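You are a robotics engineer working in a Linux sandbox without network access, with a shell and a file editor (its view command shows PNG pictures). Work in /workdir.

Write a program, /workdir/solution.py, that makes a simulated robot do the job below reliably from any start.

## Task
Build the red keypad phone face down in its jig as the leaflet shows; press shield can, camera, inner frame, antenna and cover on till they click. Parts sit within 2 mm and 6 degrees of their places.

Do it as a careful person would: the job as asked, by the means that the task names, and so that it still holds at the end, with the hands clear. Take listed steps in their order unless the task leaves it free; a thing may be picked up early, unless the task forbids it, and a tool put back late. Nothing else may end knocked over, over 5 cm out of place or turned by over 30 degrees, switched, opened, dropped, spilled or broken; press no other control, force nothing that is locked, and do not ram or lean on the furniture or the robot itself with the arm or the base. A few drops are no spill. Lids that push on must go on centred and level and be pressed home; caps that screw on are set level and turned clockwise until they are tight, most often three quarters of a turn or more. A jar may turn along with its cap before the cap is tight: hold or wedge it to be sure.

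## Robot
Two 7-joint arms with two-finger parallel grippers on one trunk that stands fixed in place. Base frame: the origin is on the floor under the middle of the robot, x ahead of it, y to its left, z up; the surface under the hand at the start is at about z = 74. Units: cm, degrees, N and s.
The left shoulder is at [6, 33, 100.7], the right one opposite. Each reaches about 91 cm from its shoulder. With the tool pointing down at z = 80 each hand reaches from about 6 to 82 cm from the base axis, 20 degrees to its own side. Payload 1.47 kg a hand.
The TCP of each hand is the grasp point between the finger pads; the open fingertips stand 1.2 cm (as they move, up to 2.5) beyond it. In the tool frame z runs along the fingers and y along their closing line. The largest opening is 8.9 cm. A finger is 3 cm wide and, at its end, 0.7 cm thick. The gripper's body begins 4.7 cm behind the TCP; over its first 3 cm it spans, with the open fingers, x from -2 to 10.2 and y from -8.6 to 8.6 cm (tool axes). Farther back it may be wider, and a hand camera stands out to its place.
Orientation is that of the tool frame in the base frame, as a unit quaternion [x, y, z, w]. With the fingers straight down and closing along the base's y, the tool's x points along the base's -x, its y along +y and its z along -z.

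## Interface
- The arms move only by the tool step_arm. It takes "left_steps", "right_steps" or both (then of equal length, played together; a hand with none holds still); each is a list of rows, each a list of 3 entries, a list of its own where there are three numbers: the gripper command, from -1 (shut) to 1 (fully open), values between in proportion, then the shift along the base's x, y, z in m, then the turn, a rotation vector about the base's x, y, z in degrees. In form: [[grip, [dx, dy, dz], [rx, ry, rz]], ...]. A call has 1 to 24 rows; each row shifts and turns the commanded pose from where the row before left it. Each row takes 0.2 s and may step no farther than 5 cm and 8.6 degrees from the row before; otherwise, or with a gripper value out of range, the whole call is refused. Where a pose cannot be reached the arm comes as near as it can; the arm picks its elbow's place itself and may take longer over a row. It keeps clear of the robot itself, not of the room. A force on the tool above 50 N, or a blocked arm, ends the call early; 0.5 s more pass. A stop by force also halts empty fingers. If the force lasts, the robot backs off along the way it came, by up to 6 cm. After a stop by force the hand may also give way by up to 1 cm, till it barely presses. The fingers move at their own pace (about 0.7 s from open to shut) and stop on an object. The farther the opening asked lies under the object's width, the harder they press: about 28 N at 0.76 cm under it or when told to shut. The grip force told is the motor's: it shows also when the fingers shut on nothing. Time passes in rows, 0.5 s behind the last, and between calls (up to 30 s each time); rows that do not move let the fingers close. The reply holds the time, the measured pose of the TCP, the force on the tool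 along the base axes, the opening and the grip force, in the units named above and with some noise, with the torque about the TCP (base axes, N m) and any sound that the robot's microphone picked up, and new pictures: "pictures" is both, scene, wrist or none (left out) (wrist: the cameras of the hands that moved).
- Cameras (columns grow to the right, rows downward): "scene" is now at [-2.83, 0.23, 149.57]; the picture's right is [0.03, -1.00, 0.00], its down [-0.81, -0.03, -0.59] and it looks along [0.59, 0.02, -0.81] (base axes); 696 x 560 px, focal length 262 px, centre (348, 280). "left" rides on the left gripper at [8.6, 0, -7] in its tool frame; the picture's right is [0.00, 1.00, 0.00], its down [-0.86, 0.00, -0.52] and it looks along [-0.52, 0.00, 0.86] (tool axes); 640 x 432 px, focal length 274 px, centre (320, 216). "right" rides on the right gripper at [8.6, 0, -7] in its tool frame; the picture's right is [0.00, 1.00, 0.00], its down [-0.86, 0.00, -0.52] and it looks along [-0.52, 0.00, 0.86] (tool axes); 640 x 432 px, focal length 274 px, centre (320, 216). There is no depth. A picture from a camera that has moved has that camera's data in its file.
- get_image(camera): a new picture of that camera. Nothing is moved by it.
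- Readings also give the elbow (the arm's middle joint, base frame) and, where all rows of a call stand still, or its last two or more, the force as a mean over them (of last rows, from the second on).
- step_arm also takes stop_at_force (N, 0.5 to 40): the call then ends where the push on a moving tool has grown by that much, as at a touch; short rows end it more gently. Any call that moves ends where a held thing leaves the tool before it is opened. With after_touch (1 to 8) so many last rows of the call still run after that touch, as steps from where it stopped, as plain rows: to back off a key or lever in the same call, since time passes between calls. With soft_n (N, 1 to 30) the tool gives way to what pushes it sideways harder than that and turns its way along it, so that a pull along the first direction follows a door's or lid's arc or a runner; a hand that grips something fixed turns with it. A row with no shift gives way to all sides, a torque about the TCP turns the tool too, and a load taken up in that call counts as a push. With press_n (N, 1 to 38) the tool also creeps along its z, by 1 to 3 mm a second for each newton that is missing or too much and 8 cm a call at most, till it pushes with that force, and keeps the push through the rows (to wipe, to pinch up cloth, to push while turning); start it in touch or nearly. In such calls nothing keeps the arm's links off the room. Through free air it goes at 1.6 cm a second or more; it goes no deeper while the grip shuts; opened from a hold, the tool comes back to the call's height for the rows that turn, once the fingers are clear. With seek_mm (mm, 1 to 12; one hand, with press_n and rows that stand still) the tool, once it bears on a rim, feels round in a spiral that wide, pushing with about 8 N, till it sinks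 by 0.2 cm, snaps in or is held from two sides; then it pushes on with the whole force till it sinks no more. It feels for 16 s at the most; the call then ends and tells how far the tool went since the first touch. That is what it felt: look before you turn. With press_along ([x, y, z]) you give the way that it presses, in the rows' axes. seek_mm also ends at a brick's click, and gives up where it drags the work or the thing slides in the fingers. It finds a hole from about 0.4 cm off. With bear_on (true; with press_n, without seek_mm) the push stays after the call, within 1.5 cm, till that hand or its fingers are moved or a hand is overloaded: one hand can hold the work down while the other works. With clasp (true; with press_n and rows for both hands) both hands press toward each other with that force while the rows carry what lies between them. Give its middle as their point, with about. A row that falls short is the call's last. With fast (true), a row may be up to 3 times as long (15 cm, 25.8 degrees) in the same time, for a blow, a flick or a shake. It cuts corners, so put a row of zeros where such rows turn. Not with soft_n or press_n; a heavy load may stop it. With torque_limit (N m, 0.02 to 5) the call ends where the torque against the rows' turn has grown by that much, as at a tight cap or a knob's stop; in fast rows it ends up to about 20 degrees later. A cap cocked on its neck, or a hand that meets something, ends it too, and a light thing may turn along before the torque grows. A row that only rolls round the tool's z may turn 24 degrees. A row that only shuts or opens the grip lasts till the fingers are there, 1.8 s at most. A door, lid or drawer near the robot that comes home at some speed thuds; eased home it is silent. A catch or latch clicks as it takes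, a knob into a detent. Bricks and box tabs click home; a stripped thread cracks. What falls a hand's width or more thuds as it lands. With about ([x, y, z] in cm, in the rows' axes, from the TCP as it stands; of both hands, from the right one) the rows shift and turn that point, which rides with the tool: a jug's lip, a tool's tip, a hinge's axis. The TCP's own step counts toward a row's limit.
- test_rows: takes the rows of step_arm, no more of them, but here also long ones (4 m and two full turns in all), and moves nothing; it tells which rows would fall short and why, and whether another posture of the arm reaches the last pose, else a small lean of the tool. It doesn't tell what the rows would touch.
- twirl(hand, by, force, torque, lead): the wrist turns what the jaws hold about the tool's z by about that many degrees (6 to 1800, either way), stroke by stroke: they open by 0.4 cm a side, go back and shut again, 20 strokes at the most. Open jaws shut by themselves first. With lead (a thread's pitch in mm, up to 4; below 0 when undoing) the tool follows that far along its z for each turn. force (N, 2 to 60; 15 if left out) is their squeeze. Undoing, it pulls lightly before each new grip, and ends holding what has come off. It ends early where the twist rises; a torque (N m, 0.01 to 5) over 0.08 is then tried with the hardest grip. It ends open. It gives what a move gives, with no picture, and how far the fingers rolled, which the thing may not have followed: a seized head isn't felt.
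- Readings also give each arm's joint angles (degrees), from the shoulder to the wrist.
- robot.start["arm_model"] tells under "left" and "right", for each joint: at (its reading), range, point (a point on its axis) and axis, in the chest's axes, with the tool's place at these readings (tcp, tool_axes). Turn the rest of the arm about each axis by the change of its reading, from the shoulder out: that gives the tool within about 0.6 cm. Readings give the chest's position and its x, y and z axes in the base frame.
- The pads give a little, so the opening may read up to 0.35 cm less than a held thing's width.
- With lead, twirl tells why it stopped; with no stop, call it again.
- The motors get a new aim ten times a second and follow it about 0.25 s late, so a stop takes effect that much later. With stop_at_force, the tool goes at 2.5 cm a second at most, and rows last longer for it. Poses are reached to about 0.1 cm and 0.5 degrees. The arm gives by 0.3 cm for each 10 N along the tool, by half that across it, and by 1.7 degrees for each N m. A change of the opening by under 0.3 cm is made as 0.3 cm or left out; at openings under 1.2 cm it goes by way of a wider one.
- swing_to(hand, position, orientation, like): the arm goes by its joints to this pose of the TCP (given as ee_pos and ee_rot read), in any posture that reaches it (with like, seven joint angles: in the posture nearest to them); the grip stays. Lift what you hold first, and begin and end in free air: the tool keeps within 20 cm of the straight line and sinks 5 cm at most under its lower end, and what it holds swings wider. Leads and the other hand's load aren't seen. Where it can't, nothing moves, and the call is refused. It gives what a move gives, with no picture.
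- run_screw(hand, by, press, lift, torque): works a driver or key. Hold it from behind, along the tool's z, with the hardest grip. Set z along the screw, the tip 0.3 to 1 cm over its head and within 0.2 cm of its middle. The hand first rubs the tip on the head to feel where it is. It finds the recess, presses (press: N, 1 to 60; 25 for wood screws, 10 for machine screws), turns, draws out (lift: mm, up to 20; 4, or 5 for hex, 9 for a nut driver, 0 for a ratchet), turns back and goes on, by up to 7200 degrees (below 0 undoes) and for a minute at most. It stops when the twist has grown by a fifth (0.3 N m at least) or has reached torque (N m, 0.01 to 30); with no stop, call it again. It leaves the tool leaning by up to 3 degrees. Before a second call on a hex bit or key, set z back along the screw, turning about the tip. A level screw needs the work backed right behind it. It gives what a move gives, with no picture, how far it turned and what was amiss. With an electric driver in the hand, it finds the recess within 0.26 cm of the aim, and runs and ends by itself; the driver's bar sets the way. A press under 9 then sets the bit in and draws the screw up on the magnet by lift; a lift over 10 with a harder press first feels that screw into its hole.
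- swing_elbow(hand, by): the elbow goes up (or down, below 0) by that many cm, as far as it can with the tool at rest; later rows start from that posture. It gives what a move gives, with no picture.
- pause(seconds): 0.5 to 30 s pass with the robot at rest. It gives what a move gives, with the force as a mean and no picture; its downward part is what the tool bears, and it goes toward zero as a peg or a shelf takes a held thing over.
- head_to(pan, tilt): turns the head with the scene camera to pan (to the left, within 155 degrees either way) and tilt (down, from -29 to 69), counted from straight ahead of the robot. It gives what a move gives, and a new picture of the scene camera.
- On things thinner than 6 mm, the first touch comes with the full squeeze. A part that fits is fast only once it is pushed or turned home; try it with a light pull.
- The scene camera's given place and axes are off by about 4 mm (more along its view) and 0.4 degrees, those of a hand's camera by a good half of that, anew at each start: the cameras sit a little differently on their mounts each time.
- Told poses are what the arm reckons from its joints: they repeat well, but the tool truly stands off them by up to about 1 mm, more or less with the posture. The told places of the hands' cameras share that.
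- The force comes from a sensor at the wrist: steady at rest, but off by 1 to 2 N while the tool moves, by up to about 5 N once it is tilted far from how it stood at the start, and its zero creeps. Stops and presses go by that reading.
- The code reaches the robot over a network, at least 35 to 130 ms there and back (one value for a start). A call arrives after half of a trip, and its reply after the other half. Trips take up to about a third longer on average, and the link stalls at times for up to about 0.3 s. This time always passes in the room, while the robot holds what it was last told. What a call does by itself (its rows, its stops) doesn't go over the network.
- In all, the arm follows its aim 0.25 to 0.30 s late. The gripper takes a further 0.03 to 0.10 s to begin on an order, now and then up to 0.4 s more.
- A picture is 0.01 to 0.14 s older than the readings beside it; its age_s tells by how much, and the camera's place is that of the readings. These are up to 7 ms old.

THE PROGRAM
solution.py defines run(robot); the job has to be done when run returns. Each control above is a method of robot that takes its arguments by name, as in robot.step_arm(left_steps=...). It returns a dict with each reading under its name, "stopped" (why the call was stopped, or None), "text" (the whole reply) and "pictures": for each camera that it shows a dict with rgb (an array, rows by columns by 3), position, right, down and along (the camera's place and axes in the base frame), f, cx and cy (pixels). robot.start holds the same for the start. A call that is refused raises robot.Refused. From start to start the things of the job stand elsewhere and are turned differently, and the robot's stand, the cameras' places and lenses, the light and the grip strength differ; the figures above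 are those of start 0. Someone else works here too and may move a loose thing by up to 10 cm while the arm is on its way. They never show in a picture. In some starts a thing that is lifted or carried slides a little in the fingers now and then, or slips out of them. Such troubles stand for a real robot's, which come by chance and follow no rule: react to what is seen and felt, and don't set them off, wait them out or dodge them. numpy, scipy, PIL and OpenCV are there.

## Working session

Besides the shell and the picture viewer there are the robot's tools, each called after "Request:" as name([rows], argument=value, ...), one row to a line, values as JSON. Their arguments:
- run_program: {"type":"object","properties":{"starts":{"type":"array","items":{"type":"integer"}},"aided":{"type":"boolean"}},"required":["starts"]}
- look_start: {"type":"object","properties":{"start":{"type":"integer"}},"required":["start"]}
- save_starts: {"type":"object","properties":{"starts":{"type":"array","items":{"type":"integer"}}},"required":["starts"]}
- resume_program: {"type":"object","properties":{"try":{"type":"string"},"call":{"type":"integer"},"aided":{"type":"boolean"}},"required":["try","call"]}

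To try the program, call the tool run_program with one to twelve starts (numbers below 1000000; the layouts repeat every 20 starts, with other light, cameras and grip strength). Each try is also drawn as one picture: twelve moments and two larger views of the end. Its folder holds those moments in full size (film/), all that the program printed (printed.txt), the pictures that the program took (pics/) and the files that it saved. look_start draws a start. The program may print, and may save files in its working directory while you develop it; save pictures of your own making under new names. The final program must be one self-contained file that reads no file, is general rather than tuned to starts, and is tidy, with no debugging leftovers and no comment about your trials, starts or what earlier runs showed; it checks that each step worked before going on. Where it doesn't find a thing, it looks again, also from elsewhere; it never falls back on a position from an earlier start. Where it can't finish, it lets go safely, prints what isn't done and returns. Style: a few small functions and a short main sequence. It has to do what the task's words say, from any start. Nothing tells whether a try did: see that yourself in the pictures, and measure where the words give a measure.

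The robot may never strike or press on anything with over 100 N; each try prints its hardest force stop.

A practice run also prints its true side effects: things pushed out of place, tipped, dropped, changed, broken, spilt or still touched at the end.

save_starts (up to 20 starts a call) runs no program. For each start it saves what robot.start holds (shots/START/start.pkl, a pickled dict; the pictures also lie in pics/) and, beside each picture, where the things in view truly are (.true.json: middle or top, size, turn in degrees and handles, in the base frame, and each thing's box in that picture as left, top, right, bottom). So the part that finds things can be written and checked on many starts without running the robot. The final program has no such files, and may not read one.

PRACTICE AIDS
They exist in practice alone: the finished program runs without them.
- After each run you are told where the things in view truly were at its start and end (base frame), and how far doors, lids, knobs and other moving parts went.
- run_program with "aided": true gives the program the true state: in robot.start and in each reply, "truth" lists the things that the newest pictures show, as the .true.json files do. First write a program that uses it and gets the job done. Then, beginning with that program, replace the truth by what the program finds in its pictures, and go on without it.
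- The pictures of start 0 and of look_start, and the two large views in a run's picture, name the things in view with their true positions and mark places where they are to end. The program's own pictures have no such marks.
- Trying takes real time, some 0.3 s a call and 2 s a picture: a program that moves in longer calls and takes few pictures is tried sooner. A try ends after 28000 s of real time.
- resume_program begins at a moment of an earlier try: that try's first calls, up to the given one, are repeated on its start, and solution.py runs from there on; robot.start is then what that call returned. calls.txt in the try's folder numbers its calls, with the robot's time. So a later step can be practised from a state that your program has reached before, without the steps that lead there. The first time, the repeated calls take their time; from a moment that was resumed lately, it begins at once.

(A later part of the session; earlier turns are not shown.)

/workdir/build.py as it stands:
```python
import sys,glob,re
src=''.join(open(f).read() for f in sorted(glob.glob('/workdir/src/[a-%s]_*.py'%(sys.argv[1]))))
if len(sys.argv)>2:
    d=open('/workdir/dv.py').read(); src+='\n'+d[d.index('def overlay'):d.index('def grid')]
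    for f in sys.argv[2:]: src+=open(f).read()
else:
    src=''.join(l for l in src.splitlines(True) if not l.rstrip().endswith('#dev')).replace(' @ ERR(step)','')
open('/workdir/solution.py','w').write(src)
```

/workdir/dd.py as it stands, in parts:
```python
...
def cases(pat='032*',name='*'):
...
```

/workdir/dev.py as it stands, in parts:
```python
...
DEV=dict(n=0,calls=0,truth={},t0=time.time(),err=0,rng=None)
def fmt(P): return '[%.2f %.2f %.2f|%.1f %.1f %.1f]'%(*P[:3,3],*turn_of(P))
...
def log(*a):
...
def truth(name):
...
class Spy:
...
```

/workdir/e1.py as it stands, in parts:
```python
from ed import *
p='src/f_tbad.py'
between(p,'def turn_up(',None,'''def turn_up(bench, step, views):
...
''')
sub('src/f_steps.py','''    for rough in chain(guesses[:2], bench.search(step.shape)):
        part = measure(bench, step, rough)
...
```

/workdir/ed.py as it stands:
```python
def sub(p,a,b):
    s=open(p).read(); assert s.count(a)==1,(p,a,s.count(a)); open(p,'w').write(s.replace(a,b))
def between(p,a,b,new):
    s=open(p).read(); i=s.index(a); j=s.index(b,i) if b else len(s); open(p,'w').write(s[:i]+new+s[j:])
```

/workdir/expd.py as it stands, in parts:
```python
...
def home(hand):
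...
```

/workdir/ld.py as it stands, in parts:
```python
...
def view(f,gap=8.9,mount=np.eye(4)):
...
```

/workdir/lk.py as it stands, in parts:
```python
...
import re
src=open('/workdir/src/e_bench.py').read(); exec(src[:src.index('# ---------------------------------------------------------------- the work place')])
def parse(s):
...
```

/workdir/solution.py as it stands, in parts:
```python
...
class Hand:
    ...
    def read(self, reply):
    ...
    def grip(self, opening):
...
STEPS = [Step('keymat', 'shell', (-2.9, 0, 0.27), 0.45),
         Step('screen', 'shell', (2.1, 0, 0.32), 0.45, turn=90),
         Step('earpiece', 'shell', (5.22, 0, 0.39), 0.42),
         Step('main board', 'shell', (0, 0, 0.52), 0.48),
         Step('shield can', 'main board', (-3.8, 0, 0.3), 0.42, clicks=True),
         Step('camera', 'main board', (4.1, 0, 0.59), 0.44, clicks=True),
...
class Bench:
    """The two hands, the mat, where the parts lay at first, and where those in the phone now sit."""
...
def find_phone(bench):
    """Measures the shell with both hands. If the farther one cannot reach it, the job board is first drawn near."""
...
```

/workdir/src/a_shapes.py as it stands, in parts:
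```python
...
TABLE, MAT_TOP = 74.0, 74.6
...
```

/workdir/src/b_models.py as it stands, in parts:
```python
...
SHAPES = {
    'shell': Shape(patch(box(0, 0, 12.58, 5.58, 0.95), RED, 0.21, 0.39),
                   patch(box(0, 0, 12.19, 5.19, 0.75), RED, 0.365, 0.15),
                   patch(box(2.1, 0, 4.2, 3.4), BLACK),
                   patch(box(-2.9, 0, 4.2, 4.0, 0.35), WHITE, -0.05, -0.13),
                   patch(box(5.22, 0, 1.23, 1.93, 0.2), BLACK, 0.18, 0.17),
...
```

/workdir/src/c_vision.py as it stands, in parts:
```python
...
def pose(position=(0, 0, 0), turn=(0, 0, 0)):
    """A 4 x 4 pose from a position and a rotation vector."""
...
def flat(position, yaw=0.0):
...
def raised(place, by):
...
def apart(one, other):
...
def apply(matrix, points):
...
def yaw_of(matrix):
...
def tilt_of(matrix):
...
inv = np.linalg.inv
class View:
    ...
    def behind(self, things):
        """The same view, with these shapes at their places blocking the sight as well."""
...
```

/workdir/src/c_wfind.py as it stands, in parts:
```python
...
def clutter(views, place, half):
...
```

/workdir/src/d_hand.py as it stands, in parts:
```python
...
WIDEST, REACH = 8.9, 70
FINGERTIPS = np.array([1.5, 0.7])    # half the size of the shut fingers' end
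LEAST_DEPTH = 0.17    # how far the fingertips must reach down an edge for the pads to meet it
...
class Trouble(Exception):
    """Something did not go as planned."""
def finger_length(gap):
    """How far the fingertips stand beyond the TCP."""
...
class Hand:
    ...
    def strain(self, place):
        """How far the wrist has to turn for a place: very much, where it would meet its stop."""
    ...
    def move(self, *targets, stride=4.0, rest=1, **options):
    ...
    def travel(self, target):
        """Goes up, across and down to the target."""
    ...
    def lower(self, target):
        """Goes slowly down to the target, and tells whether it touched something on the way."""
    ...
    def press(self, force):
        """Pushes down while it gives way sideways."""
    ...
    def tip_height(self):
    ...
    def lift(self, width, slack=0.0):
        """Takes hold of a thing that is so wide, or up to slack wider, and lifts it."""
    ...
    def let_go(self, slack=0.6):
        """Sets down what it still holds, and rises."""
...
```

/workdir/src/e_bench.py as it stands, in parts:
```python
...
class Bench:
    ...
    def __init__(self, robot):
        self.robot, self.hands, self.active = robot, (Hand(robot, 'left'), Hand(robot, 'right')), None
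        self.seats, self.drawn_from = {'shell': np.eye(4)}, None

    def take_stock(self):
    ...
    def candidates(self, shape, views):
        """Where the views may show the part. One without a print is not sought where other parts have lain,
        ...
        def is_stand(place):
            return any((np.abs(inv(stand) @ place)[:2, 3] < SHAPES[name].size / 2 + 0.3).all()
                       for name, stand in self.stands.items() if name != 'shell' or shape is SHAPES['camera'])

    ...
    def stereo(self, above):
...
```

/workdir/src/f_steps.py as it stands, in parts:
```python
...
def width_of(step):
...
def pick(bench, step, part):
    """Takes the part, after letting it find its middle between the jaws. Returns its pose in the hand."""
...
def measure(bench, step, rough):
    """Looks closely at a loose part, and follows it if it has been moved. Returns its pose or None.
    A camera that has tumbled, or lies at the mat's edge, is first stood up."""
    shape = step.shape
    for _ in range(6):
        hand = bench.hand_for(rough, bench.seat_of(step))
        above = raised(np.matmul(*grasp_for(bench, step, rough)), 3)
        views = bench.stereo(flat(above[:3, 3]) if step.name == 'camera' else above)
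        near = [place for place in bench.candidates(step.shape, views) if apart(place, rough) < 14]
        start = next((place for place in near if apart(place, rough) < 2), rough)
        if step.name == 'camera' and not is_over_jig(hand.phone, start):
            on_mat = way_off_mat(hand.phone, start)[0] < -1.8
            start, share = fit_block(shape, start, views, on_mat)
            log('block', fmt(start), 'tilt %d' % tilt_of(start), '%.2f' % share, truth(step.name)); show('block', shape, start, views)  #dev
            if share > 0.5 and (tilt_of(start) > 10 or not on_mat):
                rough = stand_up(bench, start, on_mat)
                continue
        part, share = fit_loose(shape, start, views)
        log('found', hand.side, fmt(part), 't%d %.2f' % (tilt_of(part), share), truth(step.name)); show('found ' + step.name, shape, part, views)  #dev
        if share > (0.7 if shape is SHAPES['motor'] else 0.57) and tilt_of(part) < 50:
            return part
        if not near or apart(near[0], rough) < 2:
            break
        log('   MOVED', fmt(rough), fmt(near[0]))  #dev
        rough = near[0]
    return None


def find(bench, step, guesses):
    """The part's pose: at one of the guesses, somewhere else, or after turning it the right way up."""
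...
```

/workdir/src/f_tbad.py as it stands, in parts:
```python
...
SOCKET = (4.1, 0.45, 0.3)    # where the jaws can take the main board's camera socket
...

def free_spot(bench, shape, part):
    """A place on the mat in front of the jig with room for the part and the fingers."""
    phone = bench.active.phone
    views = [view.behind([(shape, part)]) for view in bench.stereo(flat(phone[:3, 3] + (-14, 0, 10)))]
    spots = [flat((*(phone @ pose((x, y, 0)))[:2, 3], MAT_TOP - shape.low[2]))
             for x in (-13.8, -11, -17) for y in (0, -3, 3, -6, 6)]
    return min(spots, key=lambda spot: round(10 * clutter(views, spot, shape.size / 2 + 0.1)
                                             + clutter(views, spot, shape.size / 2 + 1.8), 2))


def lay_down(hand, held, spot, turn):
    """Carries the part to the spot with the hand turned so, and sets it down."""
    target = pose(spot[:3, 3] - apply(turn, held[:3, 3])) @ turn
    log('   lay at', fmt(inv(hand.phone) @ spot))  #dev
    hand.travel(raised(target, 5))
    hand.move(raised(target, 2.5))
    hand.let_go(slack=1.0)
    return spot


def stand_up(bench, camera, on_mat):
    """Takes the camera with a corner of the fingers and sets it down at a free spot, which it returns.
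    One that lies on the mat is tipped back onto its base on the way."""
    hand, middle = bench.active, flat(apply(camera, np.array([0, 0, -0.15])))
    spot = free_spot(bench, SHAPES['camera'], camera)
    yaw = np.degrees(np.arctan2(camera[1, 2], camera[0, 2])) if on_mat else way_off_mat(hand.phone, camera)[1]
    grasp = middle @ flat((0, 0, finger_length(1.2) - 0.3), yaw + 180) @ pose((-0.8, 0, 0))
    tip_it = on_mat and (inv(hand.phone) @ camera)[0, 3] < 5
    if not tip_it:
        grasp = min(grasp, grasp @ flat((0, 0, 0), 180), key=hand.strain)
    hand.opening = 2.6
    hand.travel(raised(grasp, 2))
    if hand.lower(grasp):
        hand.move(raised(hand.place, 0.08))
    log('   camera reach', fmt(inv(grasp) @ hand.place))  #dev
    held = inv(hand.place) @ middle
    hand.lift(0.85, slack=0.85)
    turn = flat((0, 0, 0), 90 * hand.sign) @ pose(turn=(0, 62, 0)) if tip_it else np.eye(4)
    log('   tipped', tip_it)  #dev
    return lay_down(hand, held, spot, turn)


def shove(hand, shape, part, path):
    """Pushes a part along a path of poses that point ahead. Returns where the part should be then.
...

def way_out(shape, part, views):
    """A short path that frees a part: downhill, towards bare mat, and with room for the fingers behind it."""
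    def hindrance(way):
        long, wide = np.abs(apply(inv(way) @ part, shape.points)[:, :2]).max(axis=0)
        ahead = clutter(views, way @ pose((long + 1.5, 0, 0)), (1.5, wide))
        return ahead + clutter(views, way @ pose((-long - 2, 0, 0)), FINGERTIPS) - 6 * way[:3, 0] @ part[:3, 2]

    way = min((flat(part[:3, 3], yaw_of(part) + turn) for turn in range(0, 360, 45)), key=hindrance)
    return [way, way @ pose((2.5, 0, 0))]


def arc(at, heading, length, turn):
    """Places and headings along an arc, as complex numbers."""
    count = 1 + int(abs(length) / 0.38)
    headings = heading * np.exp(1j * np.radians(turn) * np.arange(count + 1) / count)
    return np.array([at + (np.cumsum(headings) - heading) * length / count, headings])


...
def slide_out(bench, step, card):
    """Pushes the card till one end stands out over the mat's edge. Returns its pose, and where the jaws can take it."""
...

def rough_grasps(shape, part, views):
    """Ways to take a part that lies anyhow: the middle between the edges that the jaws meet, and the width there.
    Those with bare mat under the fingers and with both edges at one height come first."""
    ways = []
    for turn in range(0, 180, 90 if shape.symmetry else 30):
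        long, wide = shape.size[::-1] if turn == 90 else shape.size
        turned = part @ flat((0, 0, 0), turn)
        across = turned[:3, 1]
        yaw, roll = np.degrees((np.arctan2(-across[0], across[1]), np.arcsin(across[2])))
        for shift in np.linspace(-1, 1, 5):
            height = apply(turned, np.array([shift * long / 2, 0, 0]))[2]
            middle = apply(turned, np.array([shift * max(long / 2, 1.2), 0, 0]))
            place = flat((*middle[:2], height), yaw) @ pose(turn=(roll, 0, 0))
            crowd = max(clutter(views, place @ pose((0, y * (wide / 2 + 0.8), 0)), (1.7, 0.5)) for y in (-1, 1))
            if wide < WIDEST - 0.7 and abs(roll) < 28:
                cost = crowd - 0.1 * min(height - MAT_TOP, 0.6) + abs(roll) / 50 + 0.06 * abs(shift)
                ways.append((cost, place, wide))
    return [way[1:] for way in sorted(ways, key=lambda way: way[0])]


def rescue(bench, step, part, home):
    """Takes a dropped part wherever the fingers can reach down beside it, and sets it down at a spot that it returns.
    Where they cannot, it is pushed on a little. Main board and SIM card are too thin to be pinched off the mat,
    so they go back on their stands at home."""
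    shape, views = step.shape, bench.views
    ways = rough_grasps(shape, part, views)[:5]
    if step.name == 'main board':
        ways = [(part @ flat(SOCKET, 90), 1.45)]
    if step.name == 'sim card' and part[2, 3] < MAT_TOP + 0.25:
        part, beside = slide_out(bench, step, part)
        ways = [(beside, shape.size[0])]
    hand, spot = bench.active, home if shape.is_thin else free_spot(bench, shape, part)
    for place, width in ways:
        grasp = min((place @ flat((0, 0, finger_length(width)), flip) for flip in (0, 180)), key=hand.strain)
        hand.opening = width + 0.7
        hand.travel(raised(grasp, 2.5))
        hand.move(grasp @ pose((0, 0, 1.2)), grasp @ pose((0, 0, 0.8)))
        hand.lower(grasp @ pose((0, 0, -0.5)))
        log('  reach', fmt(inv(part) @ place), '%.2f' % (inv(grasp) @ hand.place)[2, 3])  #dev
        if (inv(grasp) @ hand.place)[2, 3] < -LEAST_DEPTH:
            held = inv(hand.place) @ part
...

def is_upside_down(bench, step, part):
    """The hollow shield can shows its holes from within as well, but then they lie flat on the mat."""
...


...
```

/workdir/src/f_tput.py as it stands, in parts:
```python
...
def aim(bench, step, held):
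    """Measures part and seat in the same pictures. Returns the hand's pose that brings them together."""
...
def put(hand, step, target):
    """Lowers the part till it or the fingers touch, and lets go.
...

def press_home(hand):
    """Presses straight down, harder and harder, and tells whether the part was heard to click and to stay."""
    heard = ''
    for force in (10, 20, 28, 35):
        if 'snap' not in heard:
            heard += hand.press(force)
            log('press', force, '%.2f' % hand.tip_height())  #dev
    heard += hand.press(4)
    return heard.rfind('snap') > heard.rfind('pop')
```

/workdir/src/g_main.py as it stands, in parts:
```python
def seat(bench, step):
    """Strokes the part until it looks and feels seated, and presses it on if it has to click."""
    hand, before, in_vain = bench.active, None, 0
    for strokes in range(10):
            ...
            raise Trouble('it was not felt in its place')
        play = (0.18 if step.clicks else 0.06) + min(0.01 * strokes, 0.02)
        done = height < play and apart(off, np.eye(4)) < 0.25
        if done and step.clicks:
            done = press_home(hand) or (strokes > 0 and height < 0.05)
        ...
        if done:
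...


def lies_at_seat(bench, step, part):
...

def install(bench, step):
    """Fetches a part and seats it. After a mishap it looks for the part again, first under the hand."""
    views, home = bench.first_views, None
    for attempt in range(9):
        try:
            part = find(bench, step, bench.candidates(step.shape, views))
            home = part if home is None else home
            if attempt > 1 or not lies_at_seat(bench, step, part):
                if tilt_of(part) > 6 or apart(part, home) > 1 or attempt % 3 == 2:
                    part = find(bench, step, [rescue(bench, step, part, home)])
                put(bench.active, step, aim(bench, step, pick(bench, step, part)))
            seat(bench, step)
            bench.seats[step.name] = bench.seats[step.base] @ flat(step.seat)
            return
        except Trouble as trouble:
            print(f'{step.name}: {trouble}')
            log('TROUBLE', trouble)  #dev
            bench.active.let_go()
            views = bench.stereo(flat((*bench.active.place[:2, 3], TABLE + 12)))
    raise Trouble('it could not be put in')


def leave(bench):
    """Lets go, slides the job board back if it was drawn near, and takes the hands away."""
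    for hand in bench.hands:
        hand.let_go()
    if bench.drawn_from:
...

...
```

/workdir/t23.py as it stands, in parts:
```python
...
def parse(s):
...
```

```bash
cd /workdir && python - <<'E'
from ed import *
between('src/f_tput.py','def press_home(',None,'''def press_home(hand):
    """Presses straight down, harder and harder, and tells whether the part was heard to click and to stay."""
    def has_clicked():
        return hand.heard.rfind('snap') > hand.heard.rfind('pop')

    for force in (10, 20, 28, 35):
        if not has_clicked():
            hand.press(force)
            log('press', force, '%.2f' % hand.tip_height())  #dev
    hand.press(4)
    return has_clicked()
''')
sub('src/g_main.py',"""        play = (0.18 if step.clicks else 0.06) + min(0.01 * strokes, 0.02)
        done = height < play and apart(off, np.eye(4)) < 0.25
""","""        highest, farthest = (0.18, 0.4) if step.clicks else (0.06, 0.25)
        done = height < highest + min(0.01 * strokes, 0.02) and apart(off, np.eye(4)) < farthest
""")
sub('src/e_bench.py',"if name != 'shell' or shape is SHAPES['camera'])","if name != 'shell' or 'camera' not in self.seats)")
sub('src/e_bench.py',"        self.seats, self.drawn_from = {'shell': np.eye(4)}, None\n","        self.seats, self.drawn_from, self.bad_places = {'shell': np.eye(4)}, None, []\n")
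between('src/f_tbad.py','def free_spot(','def lay_down(','''def times_at(place, places):
    return sum(apart(place, other) < 1.2 for other in places)


def crowding(views, place, width):
    """How little bare mat there is under the fingers that take a thing of this width, from 0 to 1."""
    return max(clutter(views, place @ pose((0, y * (width / 2 + 0.8), 0)), (1.7, 0.5)) for y in (-1, 1))


def free_spot(bench, step, part):
    """A place on the mat in front of the jig with room for the part and the fingers."""
    def cost(spot):
        return round(10 * clutter(views, spot, shape.size / 2 + 0.1) + clutter(views, spot, shape.size / 2 + 1.8)
                     + 3 * crowding(views, spot @ flat((0, 0, 0), step.turn), width_of(step))
                     + times_at(spot, bench.bad_places), 2)

    phone, shape = bench.active.phone, step.shape
    views = [view.behind([(shape, part)]) for view in bench.stereo(flat(phone[:3, 3] + (-14, 0, 10)))]
    return min((flat((*(phone @ pose((x, y, 0)))[:2, 3], MAT_TOP - shape.low[2]))
                for x in (-13.8, -11, -17) for y in sorted(np.arange(-6, 6.1, 1.5), key=abs)), key=cost)


''')
sub('src/f_tbad.py','def stand_up(bench, camera, on_mat):','def stand_up(bench, step, camera, on_mat):')
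sub('src/f_tbad.py',"free_spot(bench, SHAPES['camera'], camera)","free_spot(bench, step, camera)")
sub('src/f_steps.py',"stand_up(bench, start, on_mat)","stand_up(bench, step, start, on_mat)")
between('src/f_tbad.py','def way_out(','def arc(','''def ways_out(shape, part, views):
    """Short paths that may free a part, the best first: downhill, towards bare mat, with room for the fingers."""
    def hindrance(way):
        long, wide = np.abs(apply(inv(way) @ part, shape.points)[:, :2]).max(axis=0)
        ahead = clutter(views, way @ pose((long + 1.5, 0, 0)), (1.5, wide))
        return ahead + clutter(views, way @ pose((-long - 2, 0, 0)), FINGERTIPS) - 6 * way[:3, 0] @ part[:3, 2]

    ways = [flat(part[:3, 3], yaw_of(part) + turn) for turn in range(0, 360, 45)]
    return [[way, way @ pose((2.5, 0, 0))] for way in sorted(ways, key=hindrance)]


''')
between('src/f_tbad.py','def rough_grasps(','def is_upside_down(','''def rough_grasps(shape, part, views):
    """Ways to take a part that lies anyhow: the middle between the edges that the jaws meet, and the width there.
    Those with bare mat under the fingers and with both edges at one height come first."""
    ways = []
    for turn in range(0, 180, 90 if shape.symmetry else 30):
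        long, wide = shape.size[::-1] if turn == 90 else shape.size
        turned = part @ flat((0, 0, 0), turn)
        across = turned[:3, 1]
        yaw, roll = np.degrees((np.arctan2(-across[0], across[1]), np.arcsin(across[2])))
        for shift in np.linspace(-1, 1, 5):
            along = shift * max(long / 2 - 0.5, 1.2)
            height = part[2, 3] + max(turned[2, 0] * np.clip((along - 1.1, along + 1.1), -long / 2, long / 2))
            place = flat((*(turned @ pose((along, 0, 0)))[:2, 3], height), yaw) @ pose(turn=(roll, 0, 0))
            cost = crowding(views, place, wide) - 0.1 * min(height - MAT_TOP, 0.6) + abs(roll) / 50 + 0.06 * abs(shift)
            if wide < WIDEST - 0.7 and abs(roll) < 28:
                ways.append((cost, place, wide))
    return [way[1:] for way in sorted(ways, key=lambda way: way[0])]


def rescue(bench, step, part, home):
    """Takes a dropped part wherever the fingers can reach down beside it, and sets it down at a spot that it returns.
    Where they cannot, or have tried in vain, it is pushed on a little, each time in another way.
    Main board and SIM card are too thin to be pinched off the mat, so they go back on their stands at home."""
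    shape, views, in_vain = step.shape, bench.views, times_at(part, bench.bad_places)
    bench.bad_places.append(part)
    ways = rough_grasps(shape, part, views)[in_vain // 2:][:5]
    if step.name == 'main board':
        ways = [(part @ flat(SOCKET, 90), 1.45)]
    if step.name == 'sim card' and part[2, 3] < MAT_TOP + 0.25 and tilt_of(part) < 6:
        part, beside = slide_out(bench, step, part)
        ways = [(beside, shape.size[0])]
    elif in_vain % 2:
        ways = []
    hand, spot = bench.active, home if shape.is_thin or not ways else free_spot(bench, step, part)
    for place, width in ways:
        grasp = min((place @ flat((0, 0, finger_length(width)), flip) for flip in (0, 180)), key=hand.strain)
        hand.opening = width + 0.7
        hand.travel(raised(grasp, 2.5))
        hand.move(grasp @ pose((0, 0, 1.2)), grasp @ pose((0, 0, 0.8)))
        hand.lower(grasp @ pose((0, 0, -0.55)))
        log('  reach', fmt(inv(part) @ place), '%.2f' % (inv(grasp) @ hand.place)[2, 3])  #dev
        if (inv(grasp) @ hand.place)[2, 3] < -LEAST_DEPTH - 0.05:
            held = inv(hand.place) @ part
            hand.lift(width)
            turns = [flat((0, 0, 0), yaw_of(spot) - yaw_of(held) + flip) for flip in (0, 180)]
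            return lay_down(hand, held, spot, min(turns, key=lambda turn: hand.strain(pose(spot[:3, 3]) @ turn)))
    shove(hand, shape, part, ways_out(shape, part, views)[in_vain // 2 % 8])
    raise Trouble('the fingers could not get hold of it')


''')
between('src/g_main.py','def install(','def leave(','''def install(bench, step):
    """Fetches a part and seats it. After a mishap it looks for the part again, first under the hand."""
    views, places, bench.bad_places = bench.first_views, [], []
    for hand in bench.hands:
        hand.heard = ''
    for _ in range(12):
        try:
            part = find(bench, step, bench.candidates(step.shape, views))
            again = times_at(part, places)
            places.append(part)
            if again % 2 or not lies_at_seat(bench, step, part):
                if tilt_of(part) > 6 or apart(part, places[0]) > 1 or again > 1:
                    part = find(bench, step, [rescue(bench, step, part, home=places[0])])
                put(bench.active, step, aim(bench, step, pick(bench, step, part)))
            seat(bench, step)
            bench.seats[step.name] = bench.seats[step.base] @ flat(step.seat)
            return
        except Trouble as trouble:
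            print(f'{step.name}: {trouble}')
            log('TROUBLE', trouble)  #dev
            bench.active.let_go()
            views = bench.stereo(flat((*bench.active.place[:2, 3], TABLE + 12)))
    raise Trouble('it could not be put in')


''')
E
grep -h 'found' runs/0[45]*/log.txt | awk '/sim/ {next} {print}' >/dev/null; for f in runs/04[89]*/log.txt runs/05*/log.txt runs/060*/log.txt; do awk '/=====/{n=$3} n=="sim" && /found/ {print}' $f; done | sed -E 's/.*found [a-z]+ \[[^ ]+ [^ ]+ ([0-9.]+)\|.*\] (t[0-9]+) ([0-9.]+).*/\1 \2/' | awk '$1<75.0' | sort | uniq -c | sort -k2 | tr '\n' ';' | sed 's/  */ /g' | cut -c1-900
```

```text
 1 74.63 t0; 1 74.64 t0; 1 74.65 t27; 1 74.66 t0; 8 74.67 t0; 10 74.68 t0; 15 74.69 t0; 10 74.70 t0; 7 74.71 t0; 7 74.72 t0; 4 74.73 t0; 5 74.74 t0; 2 74.75 t0; 1 74.94 t16; 1 74.95 t16; 2 74.96 t16; 2 74.97 t16; 2 74.98 t16;
```

```bash
cd /workdir && python - <<'E'
from ed import *
between('src/f_tbad.py',"    ways = rough_grasps(shape, part, views)[in_vain // 2:][:5]","    hand, spot = bench.active, home","""    if in_vain % 2:
        ways = []
    elif step.name == 'main board':
        ways = [(part @ flat(SOCKET, 90), 1.45)]
    elif step.name == 'sim card' and part[2, 3] < MAT_TOP + 0.25 and tilt_of(part) < 6:
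        part, beside = slide_out(bench, step, part)
        ways = [(beside, shape.size[0])]
    else:
        ways = rough_grasps(shape, part, views)[in_vain // 2:][:5]
""")
E
cat > chaos4.py <<'E'

class Done(Exception): pass
CH=dict(dropped=True,home={},real=True)
_pick,_aim,_find,_lies=pick,aim,find,lies_at_seat
def pick(bench,step,part):
    CH['home'].setdefault(step.name,part); return _pick(bench,step,part)
def lies_at_seat(*a): return CH['real'] and _lies(*a)
def find(*a):
    if DEV['calls']>CH.get('limit',1e9): raise TimeoutError
    return _find(*a)
def aim(bench,step,held):
    hand=bench.active; rng=DEV['rng']
    if CH['real']: return _aim(bench,step,held)
    if CH['dropped']:
        spot=CH['home'][step.name]
        turns=[flat((0,0,0),yaw_of(spot)-yaw_of(held)+f) for f in (0,180)]
        lay_down(hand,held,spot,min(turns,key=lambda t:hand.strain(pose(spot[:3,3])@t))); raise Done
    CH['dropped']=True
    size=step.shape.size; side=rng.choice([-1,1])
    at=(rng.uniform(-5,5)*(1 if size[0]<8 else .6),side*rng.uniform(2.2,3.9+size[1]/2),0)
    above=raised(hand.phone@flat(at,rng.uniform(-20,20))@inv(held),rng.uniform(3,4.2))
    hand.travel(above); hand.held_width=0; hand.grip(hand.gap+.8)
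    log('DROP',np.array(at))
    raise Trouble('dropped')
def run(robot):
    robot=Spy(robot); bench=Bench(robot); find_phone(bench); S={s.name:s for s in STEPS}; rng=DEV['rng']
    early=rng.random()<.3
    if early: plan=list(rng.permutation(['keymat','screen','earpiece','main board']))*2
    else:
        log('=====','main board',0); install(bench,S['main board'])
        plan=list(rng.permutation(['inner frame','battery','sim card','cover','shield can','loudspeaker','motor','antenna','inner frame','sim card']))
        for s in STEPS: bench.seats[s.name]=bench.seats[s.base]@flat(s.seat)
    CH['real']=False; bad=set()
    for name in plan:
        if name in bad or DEV['calls']>400: continue
        log('=====',name,round(time.time()-DEV['t0'])); CH['dropped']=False; CH['limit']=min(DEV['calls']+260,560)
        try: install(bench,S[name])
        except Done: log('OK',name)
        except (Trouble,TimeoutError) as e: log('FAILED',name,e,truth(name)); bad.add(name); bench.active.let_go()
E
python build.py g dev.py chaos4.py && python -c "import ast;ast.parse(open('solution.py').read())" && python - <<'E'
from dd import *
import ld
for f in sorted(glob.glob('/workdir/src/g_*.py')): exec(compile(open(f).read(),f,'exec'),ld.__dict__)
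d=next(cases('032*','battery')); print(d.keys())
P=flat((45,-5,75.3),10)@pose(turn=(10,5,0))
print(len(rough_grasps(SHAPES['battery'],P,d['v1'])),len(ways_out(SHAPES['battery'],P,d['v1'])))
E
```

```text
dict_keys(['name', 'at', 'v1', 'v2', 'truth', 'all', 'phone', 'side', 'id', 'dir'])
10 8
```

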